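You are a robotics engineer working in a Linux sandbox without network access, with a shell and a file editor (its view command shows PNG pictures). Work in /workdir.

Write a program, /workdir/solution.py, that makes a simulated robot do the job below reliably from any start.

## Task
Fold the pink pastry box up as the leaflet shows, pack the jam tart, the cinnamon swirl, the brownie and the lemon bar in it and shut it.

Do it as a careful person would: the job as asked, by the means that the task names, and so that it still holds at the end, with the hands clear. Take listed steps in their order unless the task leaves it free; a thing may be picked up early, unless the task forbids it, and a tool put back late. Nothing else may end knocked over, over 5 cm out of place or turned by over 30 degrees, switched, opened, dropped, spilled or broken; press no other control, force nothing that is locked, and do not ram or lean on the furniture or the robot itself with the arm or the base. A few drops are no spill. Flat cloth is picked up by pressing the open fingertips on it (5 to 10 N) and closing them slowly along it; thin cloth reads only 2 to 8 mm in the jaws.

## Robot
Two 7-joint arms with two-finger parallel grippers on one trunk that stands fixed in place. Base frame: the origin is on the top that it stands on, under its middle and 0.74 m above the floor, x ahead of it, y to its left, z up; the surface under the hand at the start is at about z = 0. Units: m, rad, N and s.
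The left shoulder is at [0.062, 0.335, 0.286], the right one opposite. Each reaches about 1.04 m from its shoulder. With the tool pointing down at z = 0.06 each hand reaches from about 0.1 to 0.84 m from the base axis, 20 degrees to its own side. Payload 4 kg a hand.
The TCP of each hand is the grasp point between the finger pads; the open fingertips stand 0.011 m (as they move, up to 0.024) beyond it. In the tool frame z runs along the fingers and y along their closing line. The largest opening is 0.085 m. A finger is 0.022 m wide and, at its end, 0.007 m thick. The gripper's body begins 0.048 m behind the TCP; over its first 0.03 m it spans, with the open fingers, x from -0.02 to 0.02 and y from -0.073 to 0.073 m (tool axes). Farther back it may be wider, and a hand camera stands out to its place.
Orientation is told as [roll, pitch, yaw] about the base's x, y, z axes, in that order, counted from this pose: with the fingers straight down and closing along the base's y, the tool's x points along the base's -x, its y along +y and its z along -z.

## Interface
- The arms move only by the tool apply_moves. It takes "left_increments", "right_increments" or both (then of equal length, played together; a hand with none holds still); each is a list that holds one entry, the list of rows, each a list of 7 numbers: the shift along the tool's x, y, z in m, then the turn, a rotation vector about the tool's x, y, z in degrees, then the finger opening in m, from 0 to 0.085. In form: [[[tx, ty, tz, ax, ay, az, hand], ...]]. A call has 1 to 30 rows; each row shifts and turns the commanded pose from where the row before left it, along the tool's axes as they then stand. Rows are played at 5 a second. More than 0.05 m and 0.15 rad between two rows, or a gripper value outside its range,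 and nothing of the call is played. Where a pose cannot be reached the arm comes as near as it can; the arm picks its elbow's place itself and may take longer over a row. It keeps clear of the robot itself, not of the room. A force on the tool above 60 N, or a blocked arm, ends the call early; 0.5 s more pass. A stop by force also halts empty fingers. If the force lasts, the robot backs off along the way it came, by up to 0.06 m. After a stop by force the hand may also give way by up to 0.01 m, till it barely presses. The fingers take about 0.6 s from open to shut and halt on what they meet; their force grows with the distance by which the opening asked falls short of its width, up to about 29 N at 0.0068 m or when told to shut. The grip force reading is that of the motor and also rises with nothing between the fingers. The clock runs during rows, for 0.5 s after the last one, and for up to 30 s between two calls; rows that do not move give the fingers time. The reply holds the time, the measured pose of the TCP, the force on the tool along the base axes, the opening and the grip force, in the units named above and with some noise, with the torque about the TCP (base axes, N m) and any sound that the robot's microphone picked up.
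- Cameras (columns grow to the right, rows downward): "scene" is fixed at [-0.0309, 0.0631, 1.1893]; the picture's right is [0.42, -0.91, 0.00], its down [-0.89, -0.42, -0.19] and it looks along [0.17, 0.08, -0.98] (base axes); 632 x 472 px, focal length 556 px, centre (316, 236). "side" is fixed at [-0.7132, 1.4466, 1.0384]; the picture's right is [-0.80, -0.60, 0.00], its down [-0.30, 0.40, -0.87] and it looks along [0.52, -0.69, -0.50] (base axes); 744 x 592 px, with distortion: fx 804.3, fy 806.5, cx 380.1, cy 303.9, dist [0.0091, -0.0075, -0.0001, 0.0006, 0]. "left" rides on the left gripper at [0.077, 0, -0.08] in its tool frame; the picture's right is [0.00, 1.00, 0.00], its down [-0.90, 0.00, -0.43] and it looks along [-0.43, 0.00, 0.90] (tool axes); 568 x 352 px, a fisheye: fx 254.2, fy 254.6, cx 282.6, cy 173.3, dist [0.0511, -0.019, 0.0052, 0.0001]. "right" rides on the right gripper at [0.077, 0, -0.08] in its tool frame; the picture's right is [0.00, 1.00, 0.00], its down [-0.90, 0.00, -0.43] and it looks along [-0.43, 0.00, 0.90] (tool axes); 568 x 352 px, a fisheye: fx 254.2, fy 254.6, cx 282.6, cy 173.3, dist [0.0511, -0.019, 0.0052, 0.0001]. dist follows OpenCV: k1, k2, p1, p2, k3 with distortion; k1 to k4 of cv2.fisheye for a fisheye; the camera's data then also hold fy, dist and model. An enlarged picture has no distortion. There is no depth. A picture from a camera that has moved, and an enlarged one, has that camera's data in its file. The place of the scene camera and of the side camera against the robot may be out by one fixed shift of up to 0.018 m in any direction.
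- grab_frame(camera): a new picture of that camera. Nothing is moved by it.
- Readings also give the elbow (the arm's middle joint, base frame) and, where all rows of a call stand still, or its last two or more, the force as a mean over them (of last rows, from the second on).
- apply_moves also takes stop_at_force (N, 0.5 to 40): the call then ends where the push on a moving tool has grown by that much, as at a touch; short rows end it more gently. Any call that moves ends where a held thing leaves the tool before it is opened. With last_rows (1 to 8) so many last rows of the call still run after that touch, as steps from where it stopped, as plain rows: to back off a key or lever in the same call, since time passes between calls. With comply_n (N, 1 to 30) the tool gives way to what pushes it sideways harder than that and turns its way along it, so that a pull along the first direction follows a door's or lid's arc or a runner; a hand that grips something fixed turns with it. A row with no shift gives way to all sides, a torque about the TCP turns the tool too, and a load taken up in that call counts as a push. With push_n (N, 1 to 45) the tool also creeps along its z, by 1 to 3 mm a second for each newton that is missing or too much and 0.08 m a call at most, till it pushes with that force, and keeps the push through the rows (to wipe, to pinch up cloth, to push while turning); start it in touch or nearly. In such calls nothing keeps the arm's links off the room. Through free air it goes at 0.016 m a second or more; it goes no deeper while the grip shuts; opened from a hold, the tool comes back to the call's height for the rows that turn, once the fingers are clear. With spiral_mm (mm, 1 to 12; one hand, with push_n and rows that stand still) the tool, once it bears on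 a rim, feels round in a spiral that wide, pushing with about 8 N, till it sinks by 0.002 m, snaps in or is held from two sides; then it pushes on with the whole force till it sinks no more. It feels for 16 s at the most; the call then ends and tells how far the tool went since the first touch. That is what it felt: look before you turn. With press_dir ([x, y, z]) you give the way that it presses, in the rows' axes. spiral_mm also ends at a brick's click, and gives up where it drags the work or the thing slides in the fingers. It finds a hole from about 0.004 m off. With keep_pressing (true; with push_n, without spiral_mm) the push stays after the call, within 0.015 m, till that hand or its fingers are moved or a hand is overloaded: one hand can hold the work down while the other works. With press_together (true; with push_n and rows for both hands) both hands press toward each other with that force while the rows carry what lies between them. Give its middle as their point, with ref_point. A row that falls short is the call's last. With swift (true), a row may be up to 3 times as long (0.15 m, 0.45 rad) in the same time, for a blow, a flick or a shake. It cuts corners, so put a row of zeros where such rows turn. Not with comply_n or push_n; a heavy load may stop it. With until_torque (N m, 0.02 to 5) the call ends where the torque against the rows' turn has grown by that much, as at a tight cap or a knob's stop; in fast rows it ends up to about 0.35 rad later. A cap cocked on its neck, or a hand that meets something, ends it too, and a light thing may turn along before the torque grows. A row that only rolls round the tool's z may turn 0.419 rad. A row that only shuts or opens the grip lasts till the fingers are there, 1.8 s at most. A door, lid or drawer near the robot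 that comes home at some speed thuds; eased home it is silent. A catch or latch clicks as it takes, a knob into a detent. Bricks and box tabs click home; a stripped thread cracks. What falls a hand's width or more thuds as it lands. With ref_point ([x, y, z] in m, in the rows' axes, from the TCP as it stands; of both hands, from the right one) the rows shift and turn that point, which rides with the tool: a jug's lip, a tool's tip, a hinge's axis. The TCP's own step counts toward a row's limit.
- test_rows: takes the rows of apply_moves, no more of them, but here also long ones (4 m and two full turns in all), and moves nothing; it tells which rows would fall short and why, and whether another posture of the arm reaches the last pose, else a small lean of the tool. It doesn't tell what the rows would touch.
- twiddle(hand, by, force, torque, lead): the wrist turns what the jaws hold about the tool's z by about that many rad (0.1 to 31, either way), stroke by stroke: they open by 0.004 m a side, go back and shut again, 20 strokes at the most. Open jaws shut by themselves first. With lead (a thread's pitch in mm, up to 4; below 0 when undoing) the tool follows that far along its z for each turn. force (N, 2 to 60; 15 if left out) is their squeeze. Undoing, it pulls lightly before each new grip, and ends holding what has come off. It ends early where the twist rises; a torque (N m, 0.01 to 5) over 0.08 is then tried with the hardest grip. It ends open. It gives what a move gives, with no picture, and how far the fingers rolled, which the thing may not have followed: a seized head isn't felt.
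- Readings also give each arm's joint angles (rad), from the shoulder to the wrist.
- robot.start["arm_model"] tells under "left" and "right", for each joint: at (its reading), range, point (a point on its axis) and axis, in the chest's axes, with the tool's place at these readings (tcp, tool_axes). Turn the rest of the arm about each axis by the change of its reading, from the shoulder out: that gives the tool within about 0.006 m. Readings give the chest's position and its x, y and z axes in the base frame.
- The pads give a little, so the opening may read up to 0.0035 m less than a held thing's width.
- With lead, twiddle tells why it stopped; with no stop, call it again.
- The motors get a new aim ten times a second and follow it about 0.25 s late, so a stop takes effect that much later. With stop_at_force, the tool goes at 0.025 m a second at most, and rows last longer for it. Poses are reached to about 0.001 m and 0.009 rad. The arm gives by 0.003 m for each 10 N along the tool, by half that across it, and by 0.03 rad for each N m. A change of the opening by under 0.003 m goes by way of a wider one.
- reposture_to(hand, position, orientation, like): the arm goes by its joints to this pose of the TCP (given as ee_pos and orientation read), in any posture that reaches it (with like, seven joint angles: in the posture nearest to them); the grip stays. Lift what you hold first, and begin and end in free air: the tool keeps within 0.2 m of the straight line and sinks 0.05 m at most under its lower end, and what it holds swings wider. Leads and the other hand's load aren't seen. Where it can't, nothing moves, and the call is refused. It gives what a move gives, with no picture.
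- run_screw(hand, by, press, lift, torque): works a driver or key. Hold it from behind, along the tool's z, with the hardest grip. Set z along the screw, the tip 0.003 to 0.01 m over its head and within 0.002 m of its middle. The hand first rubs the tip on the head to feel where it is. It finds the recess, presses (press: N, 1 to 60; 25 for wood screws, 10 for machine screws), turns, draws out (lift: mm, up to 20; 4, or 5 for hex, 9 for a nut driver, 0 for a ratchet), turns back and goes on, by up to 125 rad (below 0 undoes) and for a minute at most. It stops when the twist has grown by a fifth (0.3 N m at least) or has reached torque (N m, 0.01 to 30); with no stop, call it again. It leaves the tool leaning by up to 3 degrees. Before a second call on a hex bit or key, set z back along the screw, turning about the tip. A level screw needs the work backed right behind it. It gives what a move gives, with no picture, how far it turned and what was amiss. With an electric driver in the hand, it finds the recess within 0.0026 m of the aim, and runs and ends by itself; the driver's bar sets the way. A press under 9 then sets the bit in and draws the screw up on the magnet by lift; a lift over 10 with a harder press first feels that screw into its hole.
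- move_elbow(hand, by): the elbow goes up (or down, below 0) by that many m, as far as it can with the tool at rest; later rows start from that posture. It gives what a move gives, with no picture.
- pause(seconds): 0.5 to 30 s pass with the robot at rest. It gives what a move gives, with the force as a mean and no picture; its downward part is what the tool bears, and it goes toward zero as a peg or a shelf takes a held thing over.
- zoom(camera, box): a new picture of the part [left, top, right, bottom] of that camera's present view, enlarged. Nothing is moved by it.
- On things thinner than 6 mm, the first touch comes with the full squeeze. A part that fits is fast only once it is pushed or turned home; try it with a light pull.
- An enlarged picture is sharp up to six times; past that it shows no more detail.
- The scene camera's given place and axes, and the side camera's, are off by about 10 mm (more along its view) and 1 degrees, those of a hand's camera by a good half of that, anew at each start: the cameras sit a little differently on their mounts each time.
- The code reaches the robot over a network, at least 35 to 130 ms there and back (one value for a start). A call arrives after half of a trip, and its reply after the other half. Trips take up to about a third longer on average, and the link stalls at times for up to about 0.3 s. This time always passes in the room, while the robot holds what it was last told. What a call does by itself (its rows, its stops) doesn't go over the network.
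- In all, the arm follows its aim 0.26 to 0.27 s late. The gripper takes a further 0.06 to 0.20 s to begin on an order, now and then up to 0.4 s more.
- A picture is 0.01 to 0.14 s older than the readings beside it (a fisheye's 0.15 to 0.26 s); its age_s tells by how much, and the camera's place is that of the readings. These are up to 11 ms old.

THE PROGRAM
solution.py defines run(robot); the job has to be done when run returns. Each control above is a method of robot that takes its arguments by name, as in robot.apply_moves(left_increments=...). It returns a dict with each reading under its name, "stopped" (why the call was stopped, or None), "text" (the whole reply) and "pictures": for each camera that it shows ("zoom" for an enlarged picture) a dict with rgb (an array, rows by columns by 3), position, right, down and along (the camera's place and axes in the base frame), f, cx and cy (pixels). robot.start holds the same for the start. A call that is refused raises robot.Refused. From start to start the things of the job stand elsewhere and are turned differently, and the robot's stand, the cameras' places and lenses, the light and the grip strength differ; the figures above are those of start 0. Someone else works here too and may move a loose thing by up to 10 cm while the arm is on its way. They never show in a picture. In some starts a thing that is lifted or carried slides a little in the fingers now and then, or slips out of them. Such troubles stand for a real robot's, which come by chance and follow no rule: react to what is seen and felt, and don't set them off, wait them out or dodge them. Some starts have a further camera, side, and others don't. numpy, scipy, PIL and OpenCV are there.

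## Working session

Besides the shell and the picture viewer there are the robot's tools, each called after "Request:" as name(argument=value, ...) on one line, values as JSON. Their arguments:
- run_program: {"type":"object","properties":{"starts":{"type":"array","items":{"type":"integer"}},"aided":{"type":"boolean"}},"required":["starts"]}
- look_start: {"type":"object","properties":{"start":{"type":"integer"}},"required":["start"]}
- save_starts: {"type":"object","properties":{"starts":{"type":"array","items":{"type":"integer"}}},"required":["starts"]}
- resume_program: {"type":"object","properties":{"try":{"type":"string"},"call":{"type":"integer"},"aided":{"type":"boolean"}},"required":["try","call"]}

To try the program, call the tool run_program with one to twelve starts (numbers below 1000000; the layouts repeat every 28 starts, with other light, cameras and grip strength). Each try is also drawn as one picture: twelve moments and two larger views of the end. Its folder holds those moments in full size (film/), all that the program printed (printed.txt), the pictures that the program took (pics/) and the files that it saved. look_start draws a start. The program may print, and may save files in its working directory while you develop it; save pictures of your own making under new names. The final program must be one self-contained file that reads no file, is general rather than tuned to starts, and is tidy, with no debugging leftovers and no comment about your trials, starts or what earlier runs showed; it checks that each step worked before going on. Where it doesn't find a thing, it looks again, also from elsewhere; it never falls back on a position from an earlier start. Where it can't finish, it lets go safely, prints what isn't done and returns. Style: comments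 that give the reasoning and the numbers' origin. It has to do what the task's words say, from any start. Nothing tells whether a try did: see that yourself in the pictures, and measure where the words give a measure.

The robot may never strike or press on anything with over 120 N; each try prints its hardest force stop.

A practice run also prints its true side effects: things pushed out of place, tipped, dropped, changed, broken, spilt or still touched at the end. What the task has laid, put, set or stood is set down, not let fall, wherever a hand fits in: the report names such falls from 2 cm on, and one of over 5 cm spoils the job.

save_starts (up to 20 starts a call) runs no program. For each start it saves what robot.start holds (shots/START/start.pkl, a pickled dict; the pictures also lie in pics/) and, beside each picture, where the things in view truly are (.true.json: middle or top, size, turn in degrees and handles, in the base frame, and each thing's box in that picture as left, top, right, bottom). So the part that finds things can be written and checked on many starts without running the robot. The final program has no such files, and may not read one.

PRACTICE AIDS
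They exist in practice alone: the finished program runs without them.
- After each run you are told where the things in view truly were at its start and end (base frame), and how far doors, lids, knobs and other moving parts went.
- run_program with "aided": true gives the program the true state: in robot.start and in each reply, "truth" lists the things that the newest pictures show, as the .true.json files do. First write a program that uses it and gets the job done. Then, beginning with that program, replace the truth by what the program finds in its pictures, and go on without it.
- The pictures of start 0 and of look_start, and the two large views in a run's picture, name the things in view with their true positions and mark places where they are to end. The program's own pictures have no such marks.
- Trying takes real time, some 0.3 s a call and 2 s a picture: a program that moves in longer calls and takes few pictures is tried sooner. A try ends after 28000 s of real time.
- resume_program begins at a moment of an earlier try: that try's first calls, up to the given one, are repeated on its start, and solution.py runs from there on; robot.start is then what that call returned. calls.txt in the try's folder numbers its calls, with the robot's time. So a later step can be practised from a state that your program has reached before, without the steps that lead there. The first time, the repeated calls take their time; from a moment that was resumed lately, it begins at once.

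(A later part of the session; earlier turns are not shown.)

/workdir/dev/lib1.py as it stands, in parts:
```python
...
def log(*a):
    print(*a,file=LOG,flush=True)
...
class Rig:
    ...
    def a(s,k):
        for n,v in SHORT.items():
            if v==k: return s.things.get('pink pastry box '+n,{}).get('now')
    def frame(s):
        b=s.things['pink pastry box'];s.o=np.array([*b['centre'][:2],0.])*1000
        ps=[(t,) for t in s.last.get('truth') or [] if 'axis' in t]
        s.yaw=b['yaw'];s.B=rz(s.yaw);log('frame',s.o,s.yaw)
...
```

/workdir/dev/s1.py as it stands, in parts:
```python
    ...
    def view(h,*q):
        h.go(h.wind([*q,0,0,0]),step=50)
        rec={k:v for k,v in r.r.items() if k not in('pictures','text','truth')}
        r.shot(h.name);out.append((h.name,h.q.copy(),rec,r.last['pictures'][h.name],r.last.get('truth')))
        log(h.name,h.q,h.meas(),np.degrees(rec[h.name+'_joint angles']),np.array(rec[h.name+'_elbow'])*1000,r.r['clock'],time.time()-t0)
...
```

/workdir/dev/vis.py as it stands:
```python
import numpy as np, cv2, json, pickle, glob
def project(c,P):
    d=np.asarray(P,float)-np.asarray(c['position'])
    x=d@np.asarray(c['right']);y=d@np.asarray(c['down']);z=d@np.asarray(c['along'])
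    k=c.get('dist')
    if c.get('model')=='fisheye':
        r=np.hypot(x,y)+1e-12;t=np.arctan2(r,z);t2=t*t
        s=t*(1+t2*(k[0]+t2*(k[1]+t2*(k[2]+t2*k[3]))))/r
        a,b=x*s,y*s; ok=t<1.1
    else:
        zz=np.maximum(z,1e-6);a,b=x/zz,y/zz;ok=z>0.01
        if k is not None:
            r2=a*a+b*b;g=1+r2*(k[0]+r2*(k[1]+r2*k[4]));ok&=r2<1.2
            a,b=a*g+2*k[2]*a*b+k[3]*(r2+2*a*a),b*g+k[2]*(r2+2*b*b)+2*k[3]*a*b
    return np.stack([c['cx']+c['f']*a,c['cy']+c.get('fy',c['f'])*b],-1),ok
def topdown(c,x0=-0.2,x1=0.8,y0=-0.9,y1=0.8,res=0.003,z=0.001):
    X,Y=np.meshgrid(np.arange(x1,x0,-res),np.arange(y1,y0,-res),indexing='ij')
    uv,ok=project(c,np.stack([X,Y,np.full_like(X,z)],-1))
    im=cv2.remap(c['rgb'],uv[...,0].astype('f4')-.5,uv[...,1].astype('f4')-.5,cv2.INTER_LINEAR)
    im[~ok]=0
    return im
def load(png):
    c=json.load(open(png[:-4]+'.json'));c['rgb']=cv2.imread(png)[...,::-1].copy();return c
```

```bash
cd /workdir; for d in $(ls -d runs/* | tail -4); do echo $d; cut -c1-230 $d/log.txt; ls -l --time-style=full-iso $d/log.txt; done
```

```text
runs/033_start0
left [260. 110. 380.  10.   0.   0.   0.] [259.9 110.2 380.4  10.1  -0.1   0.    0. ] [ 20.1  -1.8 -26.   94.6  -0.8  87.  123.8] [ 46.8 341.2 705.8] 5.3 6.45657753944397
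right [ 280. -330.  380.   70.    0.    0.    0.] [ 279.4 -330.2  380.4   69.9    0.1   -0.     0. ] [112.   23.2 143.2 105.1 -13.7  93.9 -77.5] [  12.3 -169.6  668.2] 6.2 8.552956104278564
right [ 400. -230.  380.  180.    0.    0.    0.] [ 400.1 -229.8  380.   180.2    0.1    0.     0. ] [139.5  -8.6 117.   88.7   7.7  87.5 -22.3] [ 114.  -356.4  703.2] 9.8 12.56161379814148
right [ 280. -420.  380.  290.    0.    0.    0.] [ 279.7 -420.   380.2  290.3    0.1   -0.2    0. ] [125.3  12.5 160.4 102.9  -4.3  89.1 145.9] [  19.  -243.5  697. ] 13.9 16.53926181793213
left [400. 100. 380. 180.   0.   0.   0.] [400.5 100.3 380.8 180.    0.    0.3   0. ] [ 25.9  13.5 -10.4  77.6   2.2  88.9 -36.1] [154.6 291.4 695. ] 19.0 22.192688465118408
left [300. 150. 380. 270.   0.   0.   0.] [299.9 150.4 381.2 270.1   0.1   0.    0. ] [  30.4   -1.7   -5.9   94.6   -0.2   87.2 -126.4] [ 50.6 340.5 704.6] 22.2 26.020833492279053
-rw-r--r-- 1 agent agent 1097 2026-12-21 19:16:32.978944807 +0000 runs/033_start0/log.txt
runs/033_start1
left [260. 110. 380.  10.   0.   0.   0.] [261.  109.3 380.8  10.1   0.1  -0.3   0. ] [ 29.7  -1.6 -17.2  94.4  -0.3  87.2 123. ] [ 54.5 342.8 705.9] 6.5 7.165373086929321
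right [ 280. -330.  380.   70.    0.    0.    0.] [ 280.7 -329.1  378.    70.    -0.2   -0.2    0. ] [-52.4 -16.5 -35.1 103.6  -9.6  90.  -91.6] [ -23.3 -236.3  688.8] 8.1 10.001912832260132
right [ 400. -230.  380.  180.    0.    0.    0.] [ 400.1 -229.1  379.1  180.2    0.2    0.     0. ] [-28.9  11.1 -55.2  85.9   9.   88.  -25.9] [ 123.6 -372.9  702.2] 11.6 13.198705196380615
right [ 280. -420.  380.  290.    0.    0.    0.] [ 280.8 -419.7  379.8  290.1   -0.3    0.     0. ] [-36.7 -10.6 -10.8 102.1  -2.1  87.9 136.2] [  -7.6 -287.3  700.3] 15.2 16.699310779571533
left [400. 100. 380. 180.   0.   0.   0.] [400.5 100.3 380.4 179.8   0.1  -0.    0. ] [ 31.8  13.4  -2.6  77.6   0.5  89.1 -34.2] [144.3 282.3 691.9] 20.9 21.33561682701111
left [300. 150. 380. 270.   0.   0.   0.] [300.1 149.7 380.3 270.3  -0.3   0.2   0. ] [  37.1   -2.2    0.5   95.2    0.    86.7 -127. ] [ 53.  345.4 704.2] 24.0 24.067859411239624
-rw-r--r-- 1 agent agent 1101 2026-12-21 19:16:47.702944807 +0000 runs/033_start1/log.txt
runs/033_start2
left [260. 110. 380.  10.   0.   0.   0.] [262.5 109.4 378.3  10.    0.2   0.2   0. ] [ 39.3  -1.7  -7.4  95.1  -0.4  86.7 123.3] [ 54.5 342.2 707.4] 6.6 7.180894374847412
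right [ 280. -330.  380.   70.    0.    0.    0.] [ 280.9 -331.3  380.5   69.9   -0.1   -0.1    0. ] [-46.4 -15.3 -31.2 103.2  -8.   89.9 -94.1] [ -23.5 -253.7  689.1] 7.5 8.579320430755615
right [ 400. -230.  380.  180.    0.    0.    0.] [ 400.7 -229.4  379.9  180.1   -0.1   -0.     0. ] [-24.9   9.7 -49.4  86.    7.5  87.6 -24.3] [ 115.8 -364.1  700.7] 10.9 12.97060489654541
right [ 280. -420.  380.  290.    0.    0.    0.] [ 279.8 -420.5  380.9  290.2   -0.1   -0.3    0. ] [-33.1 -10.4  -7.7 101.9  -1.7  88.4 135.8] [  -7.3 -291.8  699.9] 14.4 17.70405340194702
left [400. 100. 380. 180.   0.   0.   0.] [400.6  99.3 379.5 180.   -0.    0.    0. ] [ 41.3  13.2   9.9  78.   -2.2  89.  -31.7] [137.9 273.5 695.2] 19.5 21.094768524169922
left [300. 150. 380. 270.   0.   0.   0.] [299.6 149.5 381.3 270.1   0.2  -0.1   0. ] [  48.1   -2.1   10.9   94.9    0.4   87.4 -127.4] [ 53.9 343.9 708.3] 22.5 23.939717531204224
-rw-r--r-- 1 agent agent 1099 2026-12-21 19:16:40.158944807 +0000 runs/033_start2/log.txt
runs/033_start3
left [260. 110. 380.  10.   0.   0.   0.] [256.2 110.6 378.4   9.8  -0.2   0.2   0. ] [ 43.   -2.8  -4.7  96.1  -0.2  86.4 122.5] [ 48.3 348.8 707.1] 5.8 6.968941688537598
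right [ 280. -330.  380.   70.    0.    0.    0.] [ 281.7 -330.5  378.7   69.9    0.2   -0.1    0. ] [  33.7  -15.    24.2  104.7    6.    89.2 -120.4] [ -26.3 -393.7  696. ] 6.6 8.913026571273804
right [ 400. -230.  380.  180.    0.    0.    0.] [ 399.9 -229.4  380.6  180.3    0.2    0.2    0. ] [ 43.4   5.5  30.6  87.8  -2.7  87.7 -12.5] [  96.9 -304.7  705.9] 10.1 12.99810528755188
right [ 280. -420.  380.  290.    0.    0.    0.] [ 280.3 -421.   379.2  290.3    0.2   -0.2    0. ] [ 52.  -22.6  48.2 103.5  16.5  92.1 104.8] [ -31.3 -458.   676.7] 13.6 17.581687688827515
left [400. 100. 380. 180.   0.   0.   0.] [400.4 100.2 380.6 180.1   0.2   0.1   0. ] [ 43.7  13.2  13.3  78.   -3.1  89.3 -30.8] [132.5 268.  695.7] 18.6 22.563501119613647
left [300. 150. 380. 270.   0.   0.   0.] [300.1 151.4 379.1 270.1  -0.4   0.1   0. ] [  50.9   -2.7   13.6   95.8    0.8   86.4 -127.5] [ 52.1 347.2 707. ] 21.7 26.34566617012024
-rw-r--r-- 1 agent agent 1106 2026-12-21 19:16:32.870944807 +0000 runs/033_start3/log.txt
```

```bash
cd /workdir; python3 - <<'E'
import cv2,numpy as np,pickle
ims=[]
for s in (0,1,3):
    out,th=pickle.load(open(f'runs/033_start{s}/data.pkl','rb'))
    for n,q,rec,pic,tr in out:
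        im=pic['rgb'][...,::-1].copy();cv2.putText(im,f'{s} {n} {q[3]:.0f}',(3,20),0,0.7,(0,255,255),2);ims.append(im)
    print(th.get('pastry box leaflet'))
cv2.imwrite('/tmp/v.png',np.vstack([np.hstack(ims[i:i+3]) for i in range(0,12,3)]))
print({k:v for k,v in pic.items() if k!='rgb'})
E
```

```text
None
{'name': 'pastry box leaflet', 'centre': [0.506, 0.181, 0.133], 'size': [0.42, 0.193, 0.265], 'yaw': -87.0, 'tilt': 0, 'foot_top_z': [0.0, 0.265]}
None
{'position': array([0.3005, 0.2284, 0.4585]), 'right': array([1.0e+00, 8.0e-04, 5.9e-03]), 'down': array([-0.0018, -0.9026,  0.4305]), 'along': array([ 0.0057, -0.4305, -0.9025]), 'f': 254.2, 'cx': 282.6, 'cy': 173.3, 'fy': 254.6, 'dist': array([ 0.0511, -0.019 ,  0.0052,  0.0001]), 'model': 'fisheye', 'age_s': 0.235}
```

View /tmp/v.png

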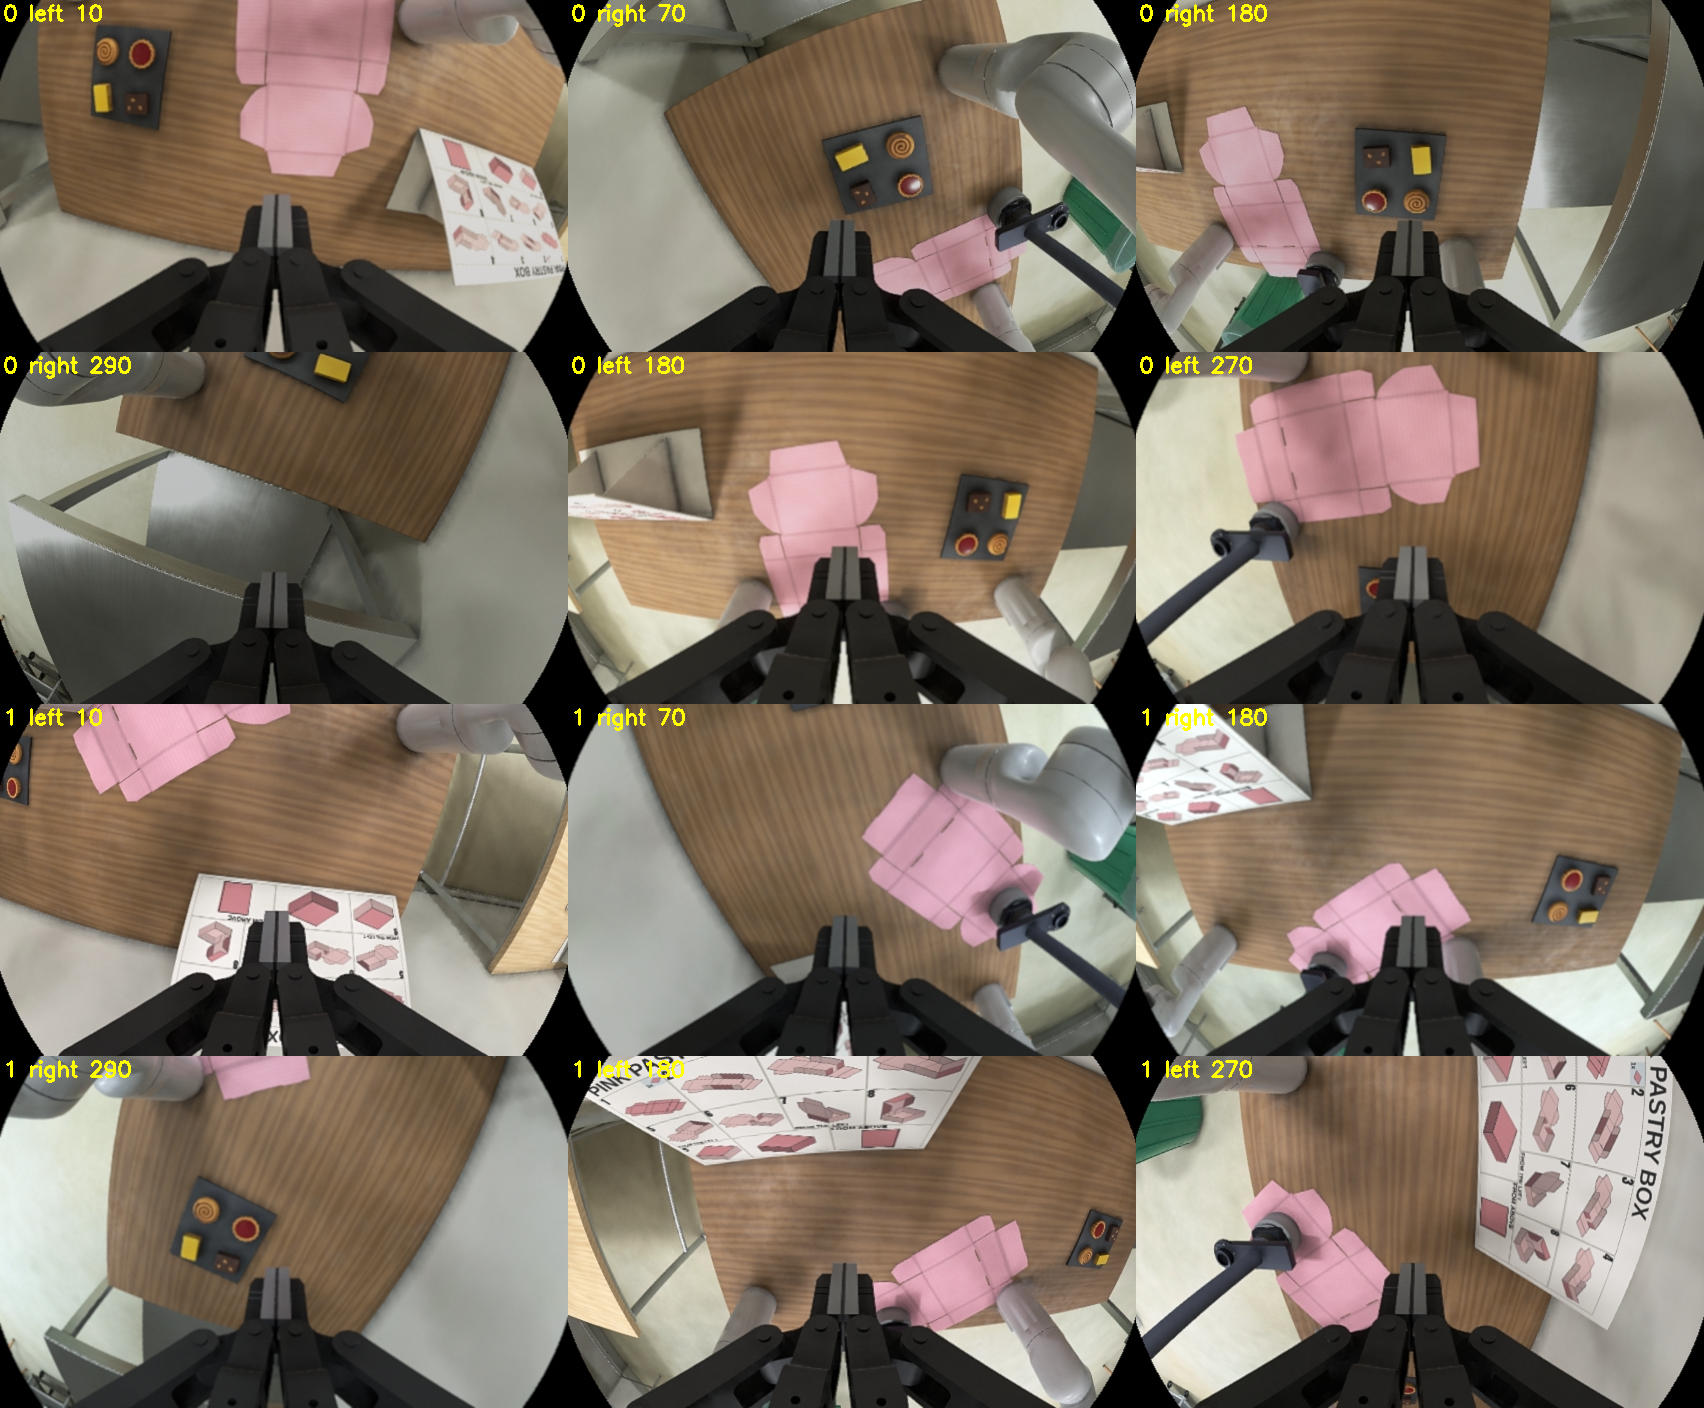

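```bash
cd /workdir; cat > /tmp/c.py <<'E'
import sys;sys.path.insert(0,'dev')
import cv2,numpy as np,pickle,glob,os
import matplotlib
E
python3 -c "import matplotlib" 2>&1; cat > /tmp/c.py <<'E'
import sys;sys.path.insert(0,'dev')
import cv2,numpy as np,pickle,glob,os
from vis import *
pics=[]
for s in (0,1,2,3):
    out,th=pickle.load(open(f'runs/033_start{s}/data.pkl','rb'))
    pics+=[o[3] for o in out[:1]+out[2:3]]
for s in (5,7,9,11,13,15,18,20,22,26,56,1008):
    st=pickle.load(open(f'shots/{s}/start.pkl','rb'));pics+=[st['pictures']['left'],]
pics+=[load('runs/028_start4/pics/410_left.png'),load('runs/028_start4/pics/411_zoom.png'),load('runs/029_start4/pics/444_zoom.png'),load('shots/11/pics/000_scene.png')]
ims=[]
for p in pics:
    f=p['rgb'].astype('f4')+4;l=np.log(f);a=l[...,0]-l[...,1];b=l[...,2]-l[...,1];ok=f.max(-1)>40
    H=np.histogram2d(b[ok],a[ok],bins=110,range=[[-.8,.3],[-.3,.8]])[0]
    h=(np.clip(np.log1p(H)/7,0,1)*255).astype('u1');h=cv2.applyColorMap(cv2.resize(h,(220,220),interpolation=0),cv2.COLORMAP_INFERNO)
    h[160,:]=90;h[:,60]=90
    ims.append(np.hstack([h,cv2.resize(p['rgb'][...,::-1],(100,220),interpolation=cv2.INTER_AREA)]))
cv2.imwrite('/tmp/v.png',np.vstack([np.hstack(ims[i:i+6]) for i in range(0,24,6)]))
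E
python3 /tmp/c.py
```

```text
Traceback (most recent call last):
  File "<string>", line 1, in <module>
    import matplotlib
ModuleNotFoundError: No module named 'matplotlib'
```

View /tmp/v.png

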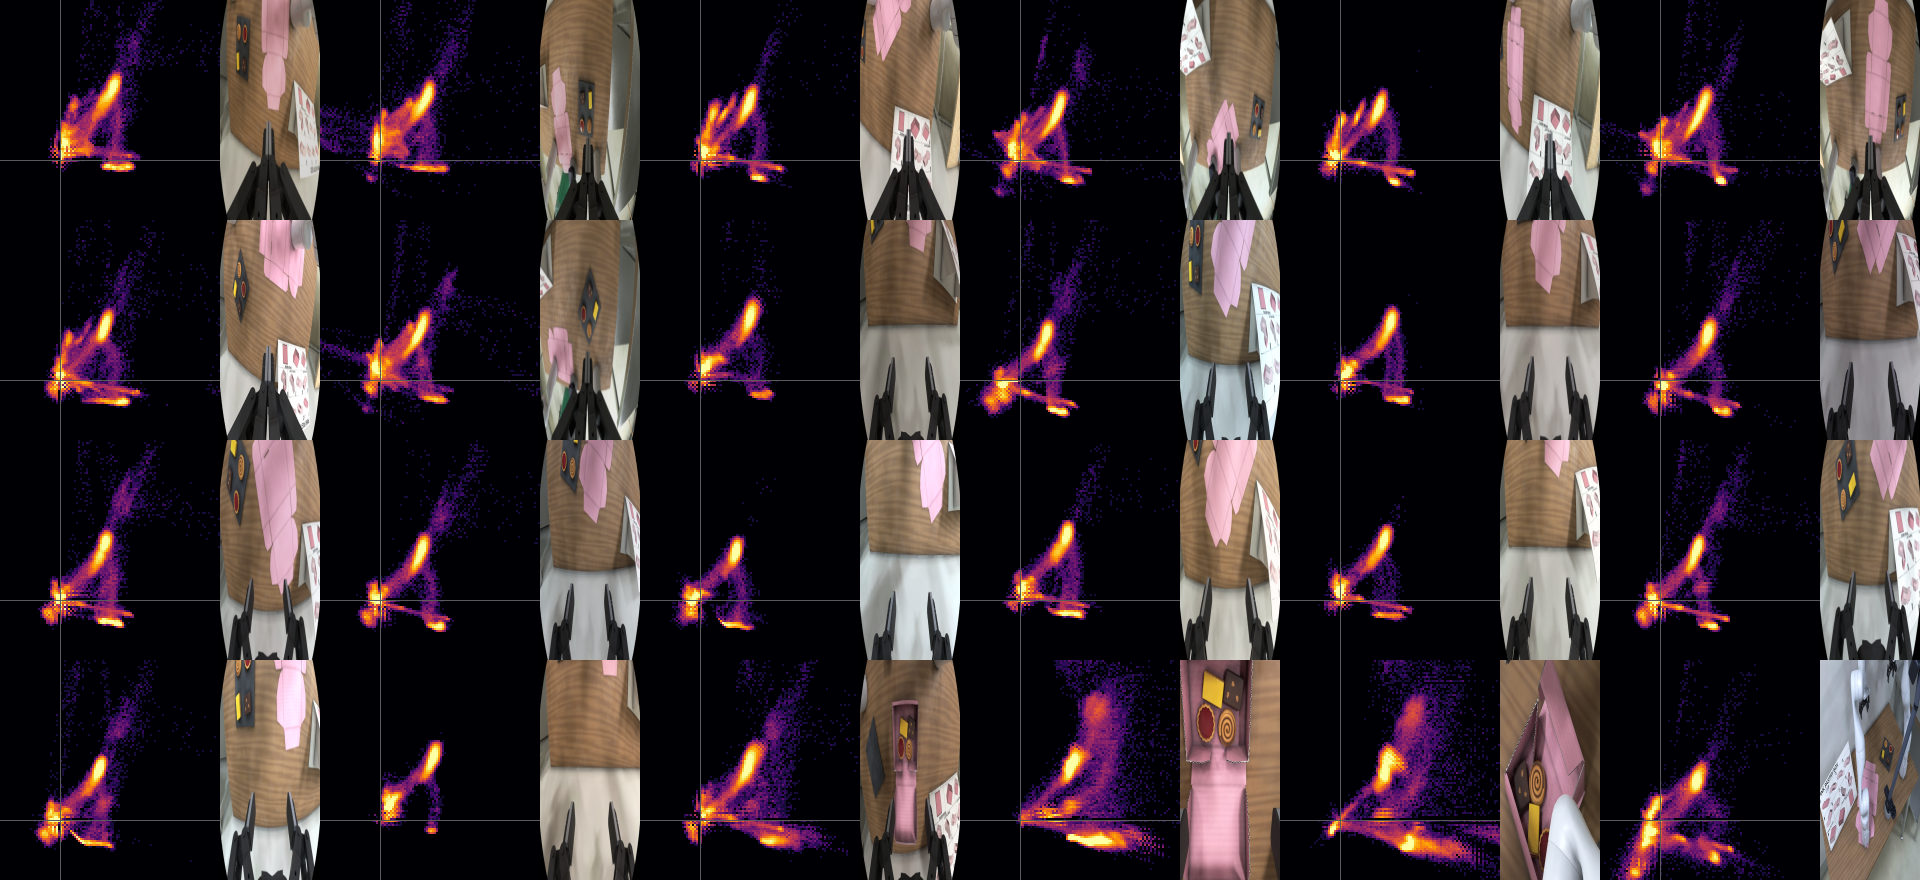

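```bash
mkdir -p /workdir/src; cd /workdir; cat > src/a_geo.py <<'E'
"""Fold the pink pastry box as its leaflet shows, pack four pastries and shut it.

Lengths are in mm and angles in degrees, except where the robot's interface is called.

The box frame has its origin under the middle of the base panel, u to the right and v toward
the lid. Every fold is written in that frame, for a holder hand, which pins the box to the
table, and a worker hand. A planner finds a place on the table where both hands can do the
fold, and the box is slid there first. The hand cameras measure the box before and after
every fold.
"""
import itertools

import cv2
import numpy as np
from scipy import ndimage
from scipy.sparse import coo_matrix
from scipy.sparse.csgraph import dijkstra
from scipy.spatial.transform import Rotation


class Trouble(Exception):
    """Something went other than planned; the step in hand may be tried again."""


class GiveUp(Exception):
    """The job cannot be finished."""


# ---------------------------------------------------------------------------- geometry

UP = np.array([0.0, 0.0, 1.0])


def rotation(vector):
    """Matrices for rotation vectors given in degrees; any leading dimensions."""
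    vector = np.asarray(vector, float)
    flat = Rotation.from_rotvec(np.radians(vector.reshape(-1, 3))).as_matrix()
    return flat.reshape(vector.shape + (3,))


def heading(angle):
    """Unit vectors in the plane."""
    angle = np.radians(angle)
    return np.stack([np.cos(angle), np.sin(angle)], -1)


def bearing(vector):
    vector = np.asarray(vector)
    return np.degrees(np.arctan2(vector[..., 1], vector[..., 0]))


def wrap(angle):
    return (angle + 180) % 360 - 180


def length(vector):
    return np.linalg.norm(vector, axis=-1)


def turned(points, angle):
    """Points (x, y, ...) turned about the vertical; further columns are kept."""
    points = np.asarray(points, float)
    c, s = np.cos(np.radians(angle)), np.sin(np.radians(angle))
    x, y = points[..., 0], points[..., 1]
    out = np.empty(np.broadcast(x, c).shape + points.shape[-1:])
    out[...] = points
    out[..., 0], out[..., 1] = c * x - s * y, s * x + c * y
    return out


def placed(points, place):
    """Points of a frame that stands at place = (x, y, yaw), told in the base frame."""
    place = np.asarray(place, float)
    out = turned(points, place[..., 2])
    out[..., :2] += place[..., :2]
    return out


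def local(points, place):
    """The inverse of placed, for one place."""
    out = np.array(points, float)
    out[..., :2] -= place[:2]
    return turned(out, -place[2])


def rectangle(width, depth):
    return np.array([[-1, -1], [1, -1], [1, 1], [-1, 1]]) * [width / 2, depth / 2]


def along_outline(corners, spacing):
    """Evenly spaced points on the sides of a polygon, with the number of each one's side."""
    points, sides = [], []
    for side, (a, b) in enumerate(zip(corners, np.roll(corners, -1, 0))):
        count = max(1, int(length(b - a) / spacing))
        points.append(a + np.outer((np.arange(count) + 0.5) / count, b - a))
        sides += [side] * count
    return np.vstack(points), np.array(sides)


# ---------------------------------------------------------------------------- the box

CARD = 1.7
WALL = 54.0


def mirrored(corners):
    return [(-u, v) for u, v in corners]


def symmetric(right_half):
    """A panel from the corners of its right half; its first side is the crease."""
    return mirrored(right_half[:1]) + right_half + mirrored(right_half[:0:-1])


# The die cut, measured in rectified close-ups of the flat blank: name -> (the panel that it
# hangs on, its corners). Each outline begins with the crease. An angle of 0 is flat, 90 is
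# the leaflet's finished fold. Parents come before their children.
SIDE = [(81, -64.5), (81, 64.5), (135, 64.5), (135, -64.5)]
BACK_EAR = [(83, 64.5), (135, 64.5), (135, 102), (125, 122.5), (83, 122.5)]
FRONT_EAR = [(u, -v) for u, v in BACK_EAR]
WING = [(77.6, 126), (77.6, 243), (123, 225), (123, 177), (117, 155), (101, 135)]
PANELS = {
    "base": (None, symmetric([(81, -67), (81, 67)])),
    "right side": ("base", SIDE),
    "left side": ("base", mirrored(SIDE)),
    "right front ear": ("right side", FRONT_EAR),
    "left front ear": ("left side", mirrored(FRONT_EAR)),
    "front wall": ("base", symmetric([(81, -67), (81, -121)])),
    "wall top": ("front wall", symmetric([(79, -121), (79, -126)])),
    "inner wall": ("wall top", symmetric([(79, -126), (79, -179)])),
    "right back ear": ("right side", BACK_EAR),
    "left back ear": ("left side", mirrored(BACK_EAR)),
    "back wall": ("base", symmetric([(81, 67), (81, 121)])),
    "lid": ("back wall", symmetric([(77.6, 121), (77.6, 248)])),
    "right wing": ("lid", WING),
    "left wing": ("lid", mirrored(WING)),
    "flap": ("lid", symmetric([(75, 248), (61, 294)])),
}
NAMES = list(PANELS)
INDEX = {name: i for i, name in enumerate(NAMES)}


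class Panel:
    """One flat piece of the blank, with sample points along its border."""

    def __init__(self, name):
        parent, corners = PANELS[name]
        self.parent = INDEX.get(parent)
        self.corners = np.array([(u, v, CARD / 2) for u, v in corners])
        middle = self.corners.mean(0)
        sides = np.roll(self.corners, -1, 0) - self.corners
        sides /= length(sides)[:, None]
        normals = np.cross(sides, UP)
        self.normals = normals * np.sign(((self.corners - middle) * normals).sum(1))[:, None]
        # The axis is signed so that a positive angle lifts the panel off the table.
        self.axis = np.cross(UP, self.normals[0])
        self.border, side = along_outline(self.corners, 6)
        self.outward, self.tangent = self.normals[side], sides[side]
        self.cut = side > 0

    def covers(self, points, inset):
        return (((points[..., None, :] - self.corners) * self.normals).sum(-1) < -inset).all(-1)


PIECES = [Panel(name) for name in NAMES]
for piece, other in itertools.permutations(PIECES, 2):
    piece.cut &= ~other.covers(piece.border + 0.5 * piece.outward, 0)
OWNER = np.concatenate([np.full(len(p.border), i) for i, p in enumerate(PIECES)])
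BORDER, OUTWARD, TANGENT, CUT = (np.concatenate([getattr(p, key) for p in PIECES])
                                 for key in ("border", "outward", "tangent", "cut"))


def panel_frames(place, angles):
    """Rotation and shift that take each panel from the flat pattern to where it is."""
    turns = rotation([p.axis * a for p, a in zip(PIECES, angles)])
    spins, shifts = [rotation(UP * place[2]) @ turns[0]], [np.array([place[0], place[1], 0.0])]
    for piece, turn in zip(PIECES[1:], turns[1:]):
        spin, hinge = spins[piece.parent], piece.corners[0]
        spins.append(spin @ turn)
        shifts.append(shifts[piece.parent] + spin @ (hinge - turn @ hinge))
    return np.array(spins), np.array(shifts)


def border_points(place, angles):
    spins, shifts = panel_frames(place, angles)
    return np.einsum("nij,nj->ni", spins[OWNER], BORDER) + shifts[OWNER]


def first_hit(frames, eye, rays):
    """How far along each ray from eye the card is met, in ray lengths; inf where it is not."""
    nearest = np.full(len(rays), np.inf)
    for piece, spin, shift in zip(PIECES, *frames):
        start, way = (eye - shift) @ spin, rays @ spin
        reach = (CARD / 2 - start[2]) / np.where(abs(way[:, 2]) < 1e-9, 1e-9, way[:, 2])
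        hit = (reach > 0) & piece.covers(start + reach[:, None] * way, -0.3)
        nearest[hit] = np.minimum(nearest, reach)[hit]
    return nearest
E
cat > src/b_view.py <<'E'


# ---------------------------------------------------------------------------- pictures

def ramp(value, low, high):
    return np.clip((value - low) / (high - low), 0, 1)


class View:
    """A picture with its camera and with maps of the colours that matter."""

    # The table's wood as log(red / green) and log(blue / green) under white light. It fills
    # much of every picture, so it serves as the grey card that takes out the colour cast.
    WOOD = np.array([0.235, -0.33])

    def __init__(self, picture, mount=None):
        self.picture = picture
        self.mount = np.zeros(6) if mount is None else mount
        logs = np.log(np.asarray(picture["rgb"], np.float32)[..., :3] + 4)
        red, blue = logs[..., 0] - logs[..., 1], logs[..., 2] - logs[..., 1]
        light = logs.mean(-1)
        woody = (abs(red - self.WOOD[0]) < 0.15) & (abs(blue - self.WOOD[1]) < 0.17) & (light > 3.7)
        cast, self.level = np.zeros(2), 4.6
        if woody.mean() > 0.03:
            cast = np.array([np.median(red[woody]), np.median(blue[woody])]) - self.WOOD
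            self.level = np.median(light[woody])
        self.red, self.blue = red - np.float32(cast[0]), blue - np.float32(cast[1])
        self.light = light - np.float32(self.level)
        # Hues of nearly black pixels (the grippers, the lens's corners) are noise.
        lit = ramp(self.light, -1.1, -0.8)
        # red + blue is about 0 for wood and greys, 0.2 for glaring and 0.4 for plain pink.
        self.pink = ramp(self.red + self.blue, 0.03, 0.28) * ramp(self.blue, -0.12, -0.02) * lit
        self.wood = (ramp(self.red - self.blue, 0.3, 0.42) * ramp(self.red + self.blue, 0.16, 0.08)
                     * ramp(self.red, 0.08, 0.15) * ramp(self.blue, -0.62, -0.52) * lit)

    def pose(self, mount=None):
        """The camera's place and axes (rows), corrected by how it sits on its mount."""
        mount = self.mount if mount is None else mount
        axes = np.array([self.picture[key] for key in ("right", "down", "along")], float)
        return 1000 * np.asarray(self.picture["position"]) + mount[:3] @ axes, rotation(mount[3:]) @ axes

    def pixel(self, points, mount=None):
        """Array column and row of base frame points; far outside for points out of view."""
        eye, axes = self.pose(mount)
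        x, y, z = np.moveaxis((points - eye) @ axes.T, -1, 0)
        lens = self.picture
        off = np.hypot(x, y) + 1e-9
        angle = np.arctan2(off, z)
        k = np.append(lens.get("dist", []), np.zeros(5))
        if lens.get("model") == "fisheye":
            radius, seen = angle * np.polyval([k[3], k[2], k[1], k[0], 1], angle ** 2), angle < 1.08
        else:
            slope = np.tan(np.minimum(angle, 1))
            radius, seen = slope * np.polyval([k[4], k[1], k[0], 1], slope ** 2), angle < 0.8
        spot = np.stack([lens["cx"] - 0.5 + lens["f"] * radius * x / off,
                         lens["cy"] - 0.5 + lens.get("fy", lens["f"]) * radius * y / off], -1)
        return np.where(seen[..., None], spot, -1e3)

    def inside(self, spots, border=0):
        rows, columns = self.pink.shape
        return ((spots > border) & (spots < np.array([columns, rows]) - 1 - border)).all(-1)

    @staticmethod
    def sample(image, spots):
        return ndimage.map_coordinates(image, [spots[..., 1], spots[..., 0]], order=1)


class Map:
    """A grid of square cells on a level plane; rows run along x and columns along y."""

    def __init__(self, low, high, cell):
        self.low, self.cell = np.array(low, float), cell
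        axes = [np.arange(a, b, cell) for a, b in zip(low, high)]
        self.xy = np.stack(np.meshgrid(*axes, indexing="ij"), -1)

    def spots(self, view, height):
        return view.pixel(np.dstack([self.xy, np.full(self.xy.shape[:2], height)]))

    def drawn(self, polygons):
        image = np.zeros(self.xy.shape[:2], np.uint8)
        for corners in polygons:
            cells = (corners[:, :2] - self.low) / self.cell
            cv2.fillPoly(image, [np.round(16 * cells[:, ::-1]).astype(np.int32)], 1, shift=4)
        return image.astype(np.float32)

    def match(self, polygons, yaws, within, around, rim):
        """Best place (x, y, yaw) of a shape, and its two mean scores there: that of the image
        within, taken inside the shape, and of the image around, on a rim outside it."""
        half = self.cell * np.ceil((max(length(p[:, :2]).max() for p in polygons) + rim) / self.cell)
        stamp = Map((-half, -half), (half + self.cell / 2,) * 2, self.cell)
        best = (-np.inf,)
        for yaw in yaws:
            shape = stamp.drawn([turned(p, yaw) for p in polygons])
            ring = (ndimage.distance_transform_edt(shape == 0) * self.cell <= rim) - shape
            scores = [cv2.filter2D(image.astype(np.float32), -1, mask / mask.sum(),
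                                   borderType=cv2.BORDER_CONSTANT)
                      for image, mask in ((within, shape), (around, ring))]
            total = scores[0] + scores[1]
            at = np.unravel_index(total.argmax(), total.shape)
            if total[at] > best[0]:
                best = (total[at], np.append(self.xy[at], yaw), scores[0][at], scores[1][at])
        return best[1:]


class Tracker:
    """Kalman filter over the box's place, its fold angles and the two hand cameras' mounts.

    The card's cut edges show where pink ends: against the table, or at the grey corrugation
    of the edge itself. Since the blank's size is known, a few pictures from different hand
    poses also tell how the cameras sit, which the brief gives only to some 6 mm and 0.6 deg.
    """

    PLACE, FOLDS = slice(0, 3), slice(3, 3 + len(NAMES))
    MOUNT = {"left": slice(FOLDS.stop, FOLDS.stop + 6), "right": slice(FOLDS.stop + 6, FOLDS.stop + 12)}

    def __init__(self):
        self.state = np.zeros(self.MOUNT["right"].stop)
        self.cover = np.diag(np.square([10, 10, 3] + [0.01] * len(NAMES) + [6, 6, 8, 0.7, 0.7, 0.7] * 2))

    @property
    def place(self):
        return self.state[self.PLACE].copy()

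    @property
    def angles(self):
        return self.state[self.FOLDS].copy()

    def angle(self, name):
        return self.angles[INDEX[name]]

    def mount(self, side):
        """A live window on the state, so that pictures taken earlier profit as it improves."""
        return self.state[self.MOUNT[side]]

    def _reset(self, index, value, spread):
        self.state[index] = value
        self.cover[index, :] = self.cover[:, index] = 0
        self.cover[index, index] = spread ** 2

    def expect_place(self, place, spread):
        for index, sigma in enumerate((spread, spread, spread / 2)):
            self._reset(index, place[index], sigma)

    def expect_angle(self, name, angle, spread):
        self._reset(self.FOLDS.start + INDEX[name], angle, spread)

    def _spots(self, view, side, state, chosen, face):
        spins, shifts = panel_frames(state[self.PLACE], state[self.FOLDS])
        owner = OWNER[chosen]
        points = np.einsum("nij,nj->ni", spins[owner], BORDER[chosen] + face[:, None] * UP)
        return view.pixel(points + shifts[owner], state[self.MOUNT[side]])

    def _edges(self, view, side, state):
        """The border samples that should show as an end of pink: their numbers, the face of the
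        card that is turned to the camera, their pixels and outward normals in the picture."""
        mount = state[self.MOUNT[side]]
        frames = panel_frames(state[self.PLACE], state[self.FOLDS])
        spins, eye = frames[0][OWNER], view.pose(mount)[0]
        points, outward, tangent = (np.einsum("nij,nj->ni", spins, v) for v in (BORDER, OUTWARD, TANGENT))
        points += frames[1][OWNER]
        face = np.sign(((eye - points) * spins[:, :, 2]).sum(1)) * CARD / 2
        points += face[:, None] * spins[:, :, 2]
        rays = points - eye
        across = np.cross(rays, tangent)
        across *= (np.sign((across * outward).sum(1)) / (length(across) + 1e-9))[:, None]
        # About 3 pixels to either side, the model must show card within, and nothing nearer.
        aside = across * length(rays)[:, None] * 3 / view.picture["f"]
        within, beyond = (first_hit(frames, eye, rays + s * aside) for s in (-1, 1))
        clear = first_hit(frames, eye, rays) > 1 - 4 / length(rays)
        spots = view.pixel(points, mount)
        good = (clear & (abs(within - 1) < 0.08) & view.inside(spots, 6)
                & np.where(CUT, beyond > 1 + 6 / length(rays), np.isinf(beyond)))
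        normals = view.pixel(points + aside / 3, mount) - spots
        chosen = np.flatnonzero(good)
        return chosen, face[chosen], spots[chosen], (normals / (length(normals)[:, None] + 1e-9))[chosen]

    @staticmethod
    def _falls(view, spots, normals, reach):
        """Offset and strength of the clearest fall in pinkness near each spot."""
        steps = np.arange(-reach - 1.5, reach + 1.51, 0.5)
        lines = spots[:, None] + steps[:, None] * normals[:, None]
        sideways = normals[:, None, ::-1] * [1, -1]
        profile = sum(view.sample(view.pink, lines + s * sideways) for s in (-1.5, 0, 1.5)) / 3
        fall = profile[:, :-4] - profile[:, 4:]
        steps = steps[2:-2]
        peak = (fall * (1 - 0.3 * abs(steps) / reach))[:, 1:-1].argmax(1) + 1
        before, top, after = (fall[np.arange(len(fall)), peak + k] for k in (-1, 0, 1))
        shift = np.clip((after - before) / (2 * np.maximum(2 * top - before - after, 1e-3)), -1, 1)
        # A hand in front of the card also ends the pink, but with black.
        beyond = view.sample(view.light, spots + (steps[peak] + 3)[:, None] * normals)
        return steps[peak] + 0.5 * shift, top * (beyond > -1.0)

    def fit(self, view, side, reaches=(7, 4, 2.5, 2)):
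        """Take in one picture. Returns the share of the expected edges that were found where the
        model now has them, and leaves the estimate alone if that is too little to trust."""
        state, found, share = self.state.copy(), np.zeros(0, bool), 0.0
        prior = np.linalg.inv(self.cover)
        for reach in reaches:
            chosen, face, spots, normals = self._edges(view, side, state)
            if len(chosen) < 30:
                return 0.0
            offset, strength = self._falls(view, spots, normals, reach)
            slopes = np.zeros((len(chosen), len(state) + 1))
            for index in np.r_[:self.FOLDS.stop, self.MOUNT[side]]:
                moved = state.copy()
                moved[index] += 0.05
                slopes[:, index] = ((self._spots(view, side, moved, chosen, face) - spots) * normals).sum(1) / 0.05
            slopes[abs(slopes) > 100] = 0
            slopes[:, -1] = 1   # blur moves all edges outward alike, by a fraction of a pixel
            step = np.zeros(len(state) + 1)
            for scale in (reach / 2, reach / 3, max(reach / 5, 0.6)):
                miss = offset - slopes @ step
                # Neighbouring samples err together, so each counts as if good to 1.5 pixels.
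                weight = ramp(strength, 0.15, 0.4) / (1 + (miss / scale) ** 2) ** 2 / 1.5 ** 2
                known = slopes.T @ (weight[:, None] * slopes) + np.diag(np.append(0 * state, 4))
                known[:-1, :-1] += prior
                pull = slopes.T @ (weight * offset) + np.append(prior @ (self.state - state), 0)
                step = np.linalg.solve(known, pull)
            state += step[:-1]
            found = (strength > 0.2) & (abs(offset - slopes @ step) < 1)
            share = found.sum() / max(1, (view.sample(view.light, spots) > -0.9).sum())
        if found.sum() < 25 or share < 0.35:
            return 0.0
        self.state[:] = state
        self.cover = np.linalg.inv(known)[:-1, :-1]
        return share
E
cat > /tmp/t1.py <<'E'
import pickle,sys,time
exec(open('src/a_geo.py').read()+open('src/b_view.py').read())
np.set_printoptions(precision=2,suppress=True,linewidth=200)
tops=[]
for s in (0,1,2,3):
    out,th=pickle.load(open(f'runs/033_start{s}/data.pkl','rb'))
    T=Tracker();V=[(View(o[3],T.mount(o[0])),o[0]) for o in out]
    t0=time.time()
    M=Map((-200,-850),(800,800),5);ev=0;n=0
    for v,_ in V:
        sp=M.spots(v,1.7);p,w=v.sample(v.pink,sp),v.sample(v.wood,sp);ev=ev+p-w;n=n+p+w
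    ev=ev/(n+.3)
    pl,a,b=M.match([p.corners for p in PIECES],np.arange(-180,180,4),ev,-ev,25)
    tr=th['pink pastry box'];tr=np.r_[np.array(tr['centre'][:2])*1000,tr['yaw']]
    print(s,pl,a,b,tr,time.time()-t0)
    T.expect_place(pl,8)
    for v,sd in V:
        t0=time.time();sh=T.fit(v,sd,(9,6,4,2.5,2));print('  ',sd,round(sh,2),T.place-tr,T.mount('left'),T.mount('right'),round(time.time()-t0,2))
    if s in(0,2):
        G=Map((-150,-195),(150,310),.5);acc=[]
        for v,sd in V:
            P=placed(np.dstack([G.xy,np.full(G.xy.shape[:2],1.7)]),T.place);sp=v.pixel(P)
            acc.append((np.dstack([v.sample(v.picture['rgb'][...,k].astype('f4'),sp) for k in (2,1,0)]),v.sample(v.pink,sp).sum()))
        im=max(acc,key=lambda a:a[1])[0].astype('u1').copy()
        for p in BORDER[CUT]: im[int((p[0]+150)*2),int((p[1]+195)*2)]=(255,0,0)
        tops.append(im)
cv2.imwrite('/tmp/v.png',np.vstack(tops))
E
python3 /tmp/t1.py; ls runs/00[4-9]*/pics/*zoom.png runs/01[0-5]*/pics/*zoom.png | tr '\n' ' ' | cut -c1-1500
```

```text
0 [110 155 -84] 0.8548019 0.49807063 [113. 145. -83.] 3.7841405868530273
   left 0.89 [-4.98  3.43 -0.56] [ 3.44  0.65  4.84  0.42 -0.25 -0.22] [0. 0. 0. 0. 0. 0.] 0.12
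   right 0.6 [-1.29  4.34 -0.28] [ 3.86  3.06  6.36  0.56 -0.38 -0.01] [ 3.76 -3.64  1.84 -0.53 -0.4   0.18] 0.14
   right 0.75 [ 0.9   4.27 -0.15] [ 3.73  4.42  7.18  0.64 -0.41  0.09] [ 2.58 -2.64 -0.16 -0.52 -0.2   0.36] 0.13
   right 0.0 [ 0.9   4.27 -0.15] [ 3.73  4.42  7.18  0.64 -0.41  0.09] [ 2.58 -2.64 -0.16 -0.52 -0.2   0.36] 0.01
   left 0.9 [ 1.61  0.91 -0.31] [ 1.87  4.79  6.67  0.6  -0.13  0.01] [ 4.89 -4.2   3.37 -0.45 -0.08  0.36] 0.12
   left 0.83 [ 1.71  0.38 -0.2 ] [ 2.38  4.77  6.54  0.56 -0.08  0.14] [ 4.57 -4.17  3.65 -0.47 -0.11  0.39] 0.16
1 [ 120 -160   32] 0.82501423 0.57377887 [ 118. -160.   34.] 3.7008204460144043
   left 0.8 [ 1.06 -1.28 -0.72] [ 0.62  0.97 -0.93  0.01  0.09  0.02] [0. 0. 0. 0. 0. 0.] 0.11
   right 0.74 [ 1.39 -1.2  -0.84] [ 0.57  1.28 -0.63  0.05  0.15 -0.06] [ 0.48  0.24 -1.89 -0.31 -0.14  0.11] 0.13
   right 0.69 [ 0.81  0.58 -0.76] [ 1.83  1.23 -1.15  0.02  0.04 -0.04] [ 2.23  0.7  -2.26 -0.17 -0.06  0.2 ] 0.13
   right 0.55 [ 0.61  0.13 -0.66] [ 1.63  0.93 -1.35 -0.02  0.    0.04] [ 2.28  0.72 -2.54 -0.18 -0.07  0.3 ] 0.12
   left 0.63 [ 0.86  0.1  -0.74] [ 1.72 -0.78  0.49  0.14  0.2  -0.02] [ 2.38  0.67 -2.12 -0.19 -0.05  0.26] 0.11
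   left 0.62 [ 0.6  -0.59 -0.63] [ 0.42 -0.43 -0.61  0.07  0.09 -0.07] [ 2.52  0.09 -1.79 -0.14 -0.08  0.4 ] 0.11
2 [ 300 -320  -96] 0.89284277 0.81617445 [ 302. -317.  -97.] 3.5704777240753174
   left 0.84 [-4.28 -2.63 -0.  ] [-0.42 -0.19  5.83 -0.07 -0.25  0.05] [0. 0. 0. 0. 0. 0.] 0.17
   right 0.85 [-3.52 -0.52  0.23] [ 0.89 -0.3   5.54 -0.08 -0.37  0.21] [-0.81 -2.6   0.11 -0.04 -0.35 -0.43] 0.15
   right 0.82 [ 0.5  -0.48  0.23] [ 0.28  2.    7.23 -0.01 -0.37  0.29] [-3.8  -1.78  0.81  0.01 -0.27 -0.43] 0.1
   right 0.81 [ 0.03 -0.62 -0.07] [ 0.27  2.61  7.91  0.04 -0.26  0.08] [-2.6  -2.31  0.57  0.05 -0.13 -0.71] 0.1
   left 0.82 [-0.05 -0.65  0.07] [-1.25  0.49  4.51  0.13 -0.6   0.27] [-3.19 -2.52  0.61  0.08 -0.21 -0.63] 0.11
   left 0.72 [-0.06 -0.67  0.08] [ 0.07  0.62  4.55  0.12 -0.52  0.3 ] [-3.23 -2.54  0.61  0.08 -0.22 -0.62] 0.11
3 [125 170   0] 0.82441705 0.683832 [120. 170.  -2.] 3.624117136001587
   left 0.77 [-1.02  0.31  0.38] [-0.74  0.59 11.39  0.25  0.48  0.22] [0. 0. 0. 0. 0. 0.] 0.15
   right 0.49 [-0.36 -0.03 -0.04] [-1.48  0.67 11.38  0.24  0.65 -0.12] [ 0.85  1.35 -2.26  0.21 -0.36  0.33] 0.18
   right 0.68 [-1.29  0.87  0.04] [-0.66  0.24 11.28  0.22  0.59 -0.06] [ 2.29 -0.39 -5.36  0.33 -0.21  0.32] 0.19
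   right 0.0 [-1.29  0.87  0.04] [-0.66  0.24 11.28  0.22  0.59 -0.06] [ 2.29 -0.39 -5.36  0.33 -0.21  0.32] 0.02
   left 0.77 [-1.3   2.52  0.04] [ 1.41 -0.05 10.63  0.34  0.61  0.02] [ 1.63 -0.08 -7.09  0.32 -0.23  0.26] 0.13
   left 0.0 [-1.3   2.52  0.04] [ 1.41 -0.05 10.63  0.34  0.61  0.02] [ 1.63 -0.08 -7.09  0.32 -0.23  0.26] 0.11
runs/004_start4/pics/032_zoom.png runs/015_start4/pics/046_zoom.png runs/015_start4/pics/047_zoom.png runs/015_start4/pics/052_zoom.png 
```

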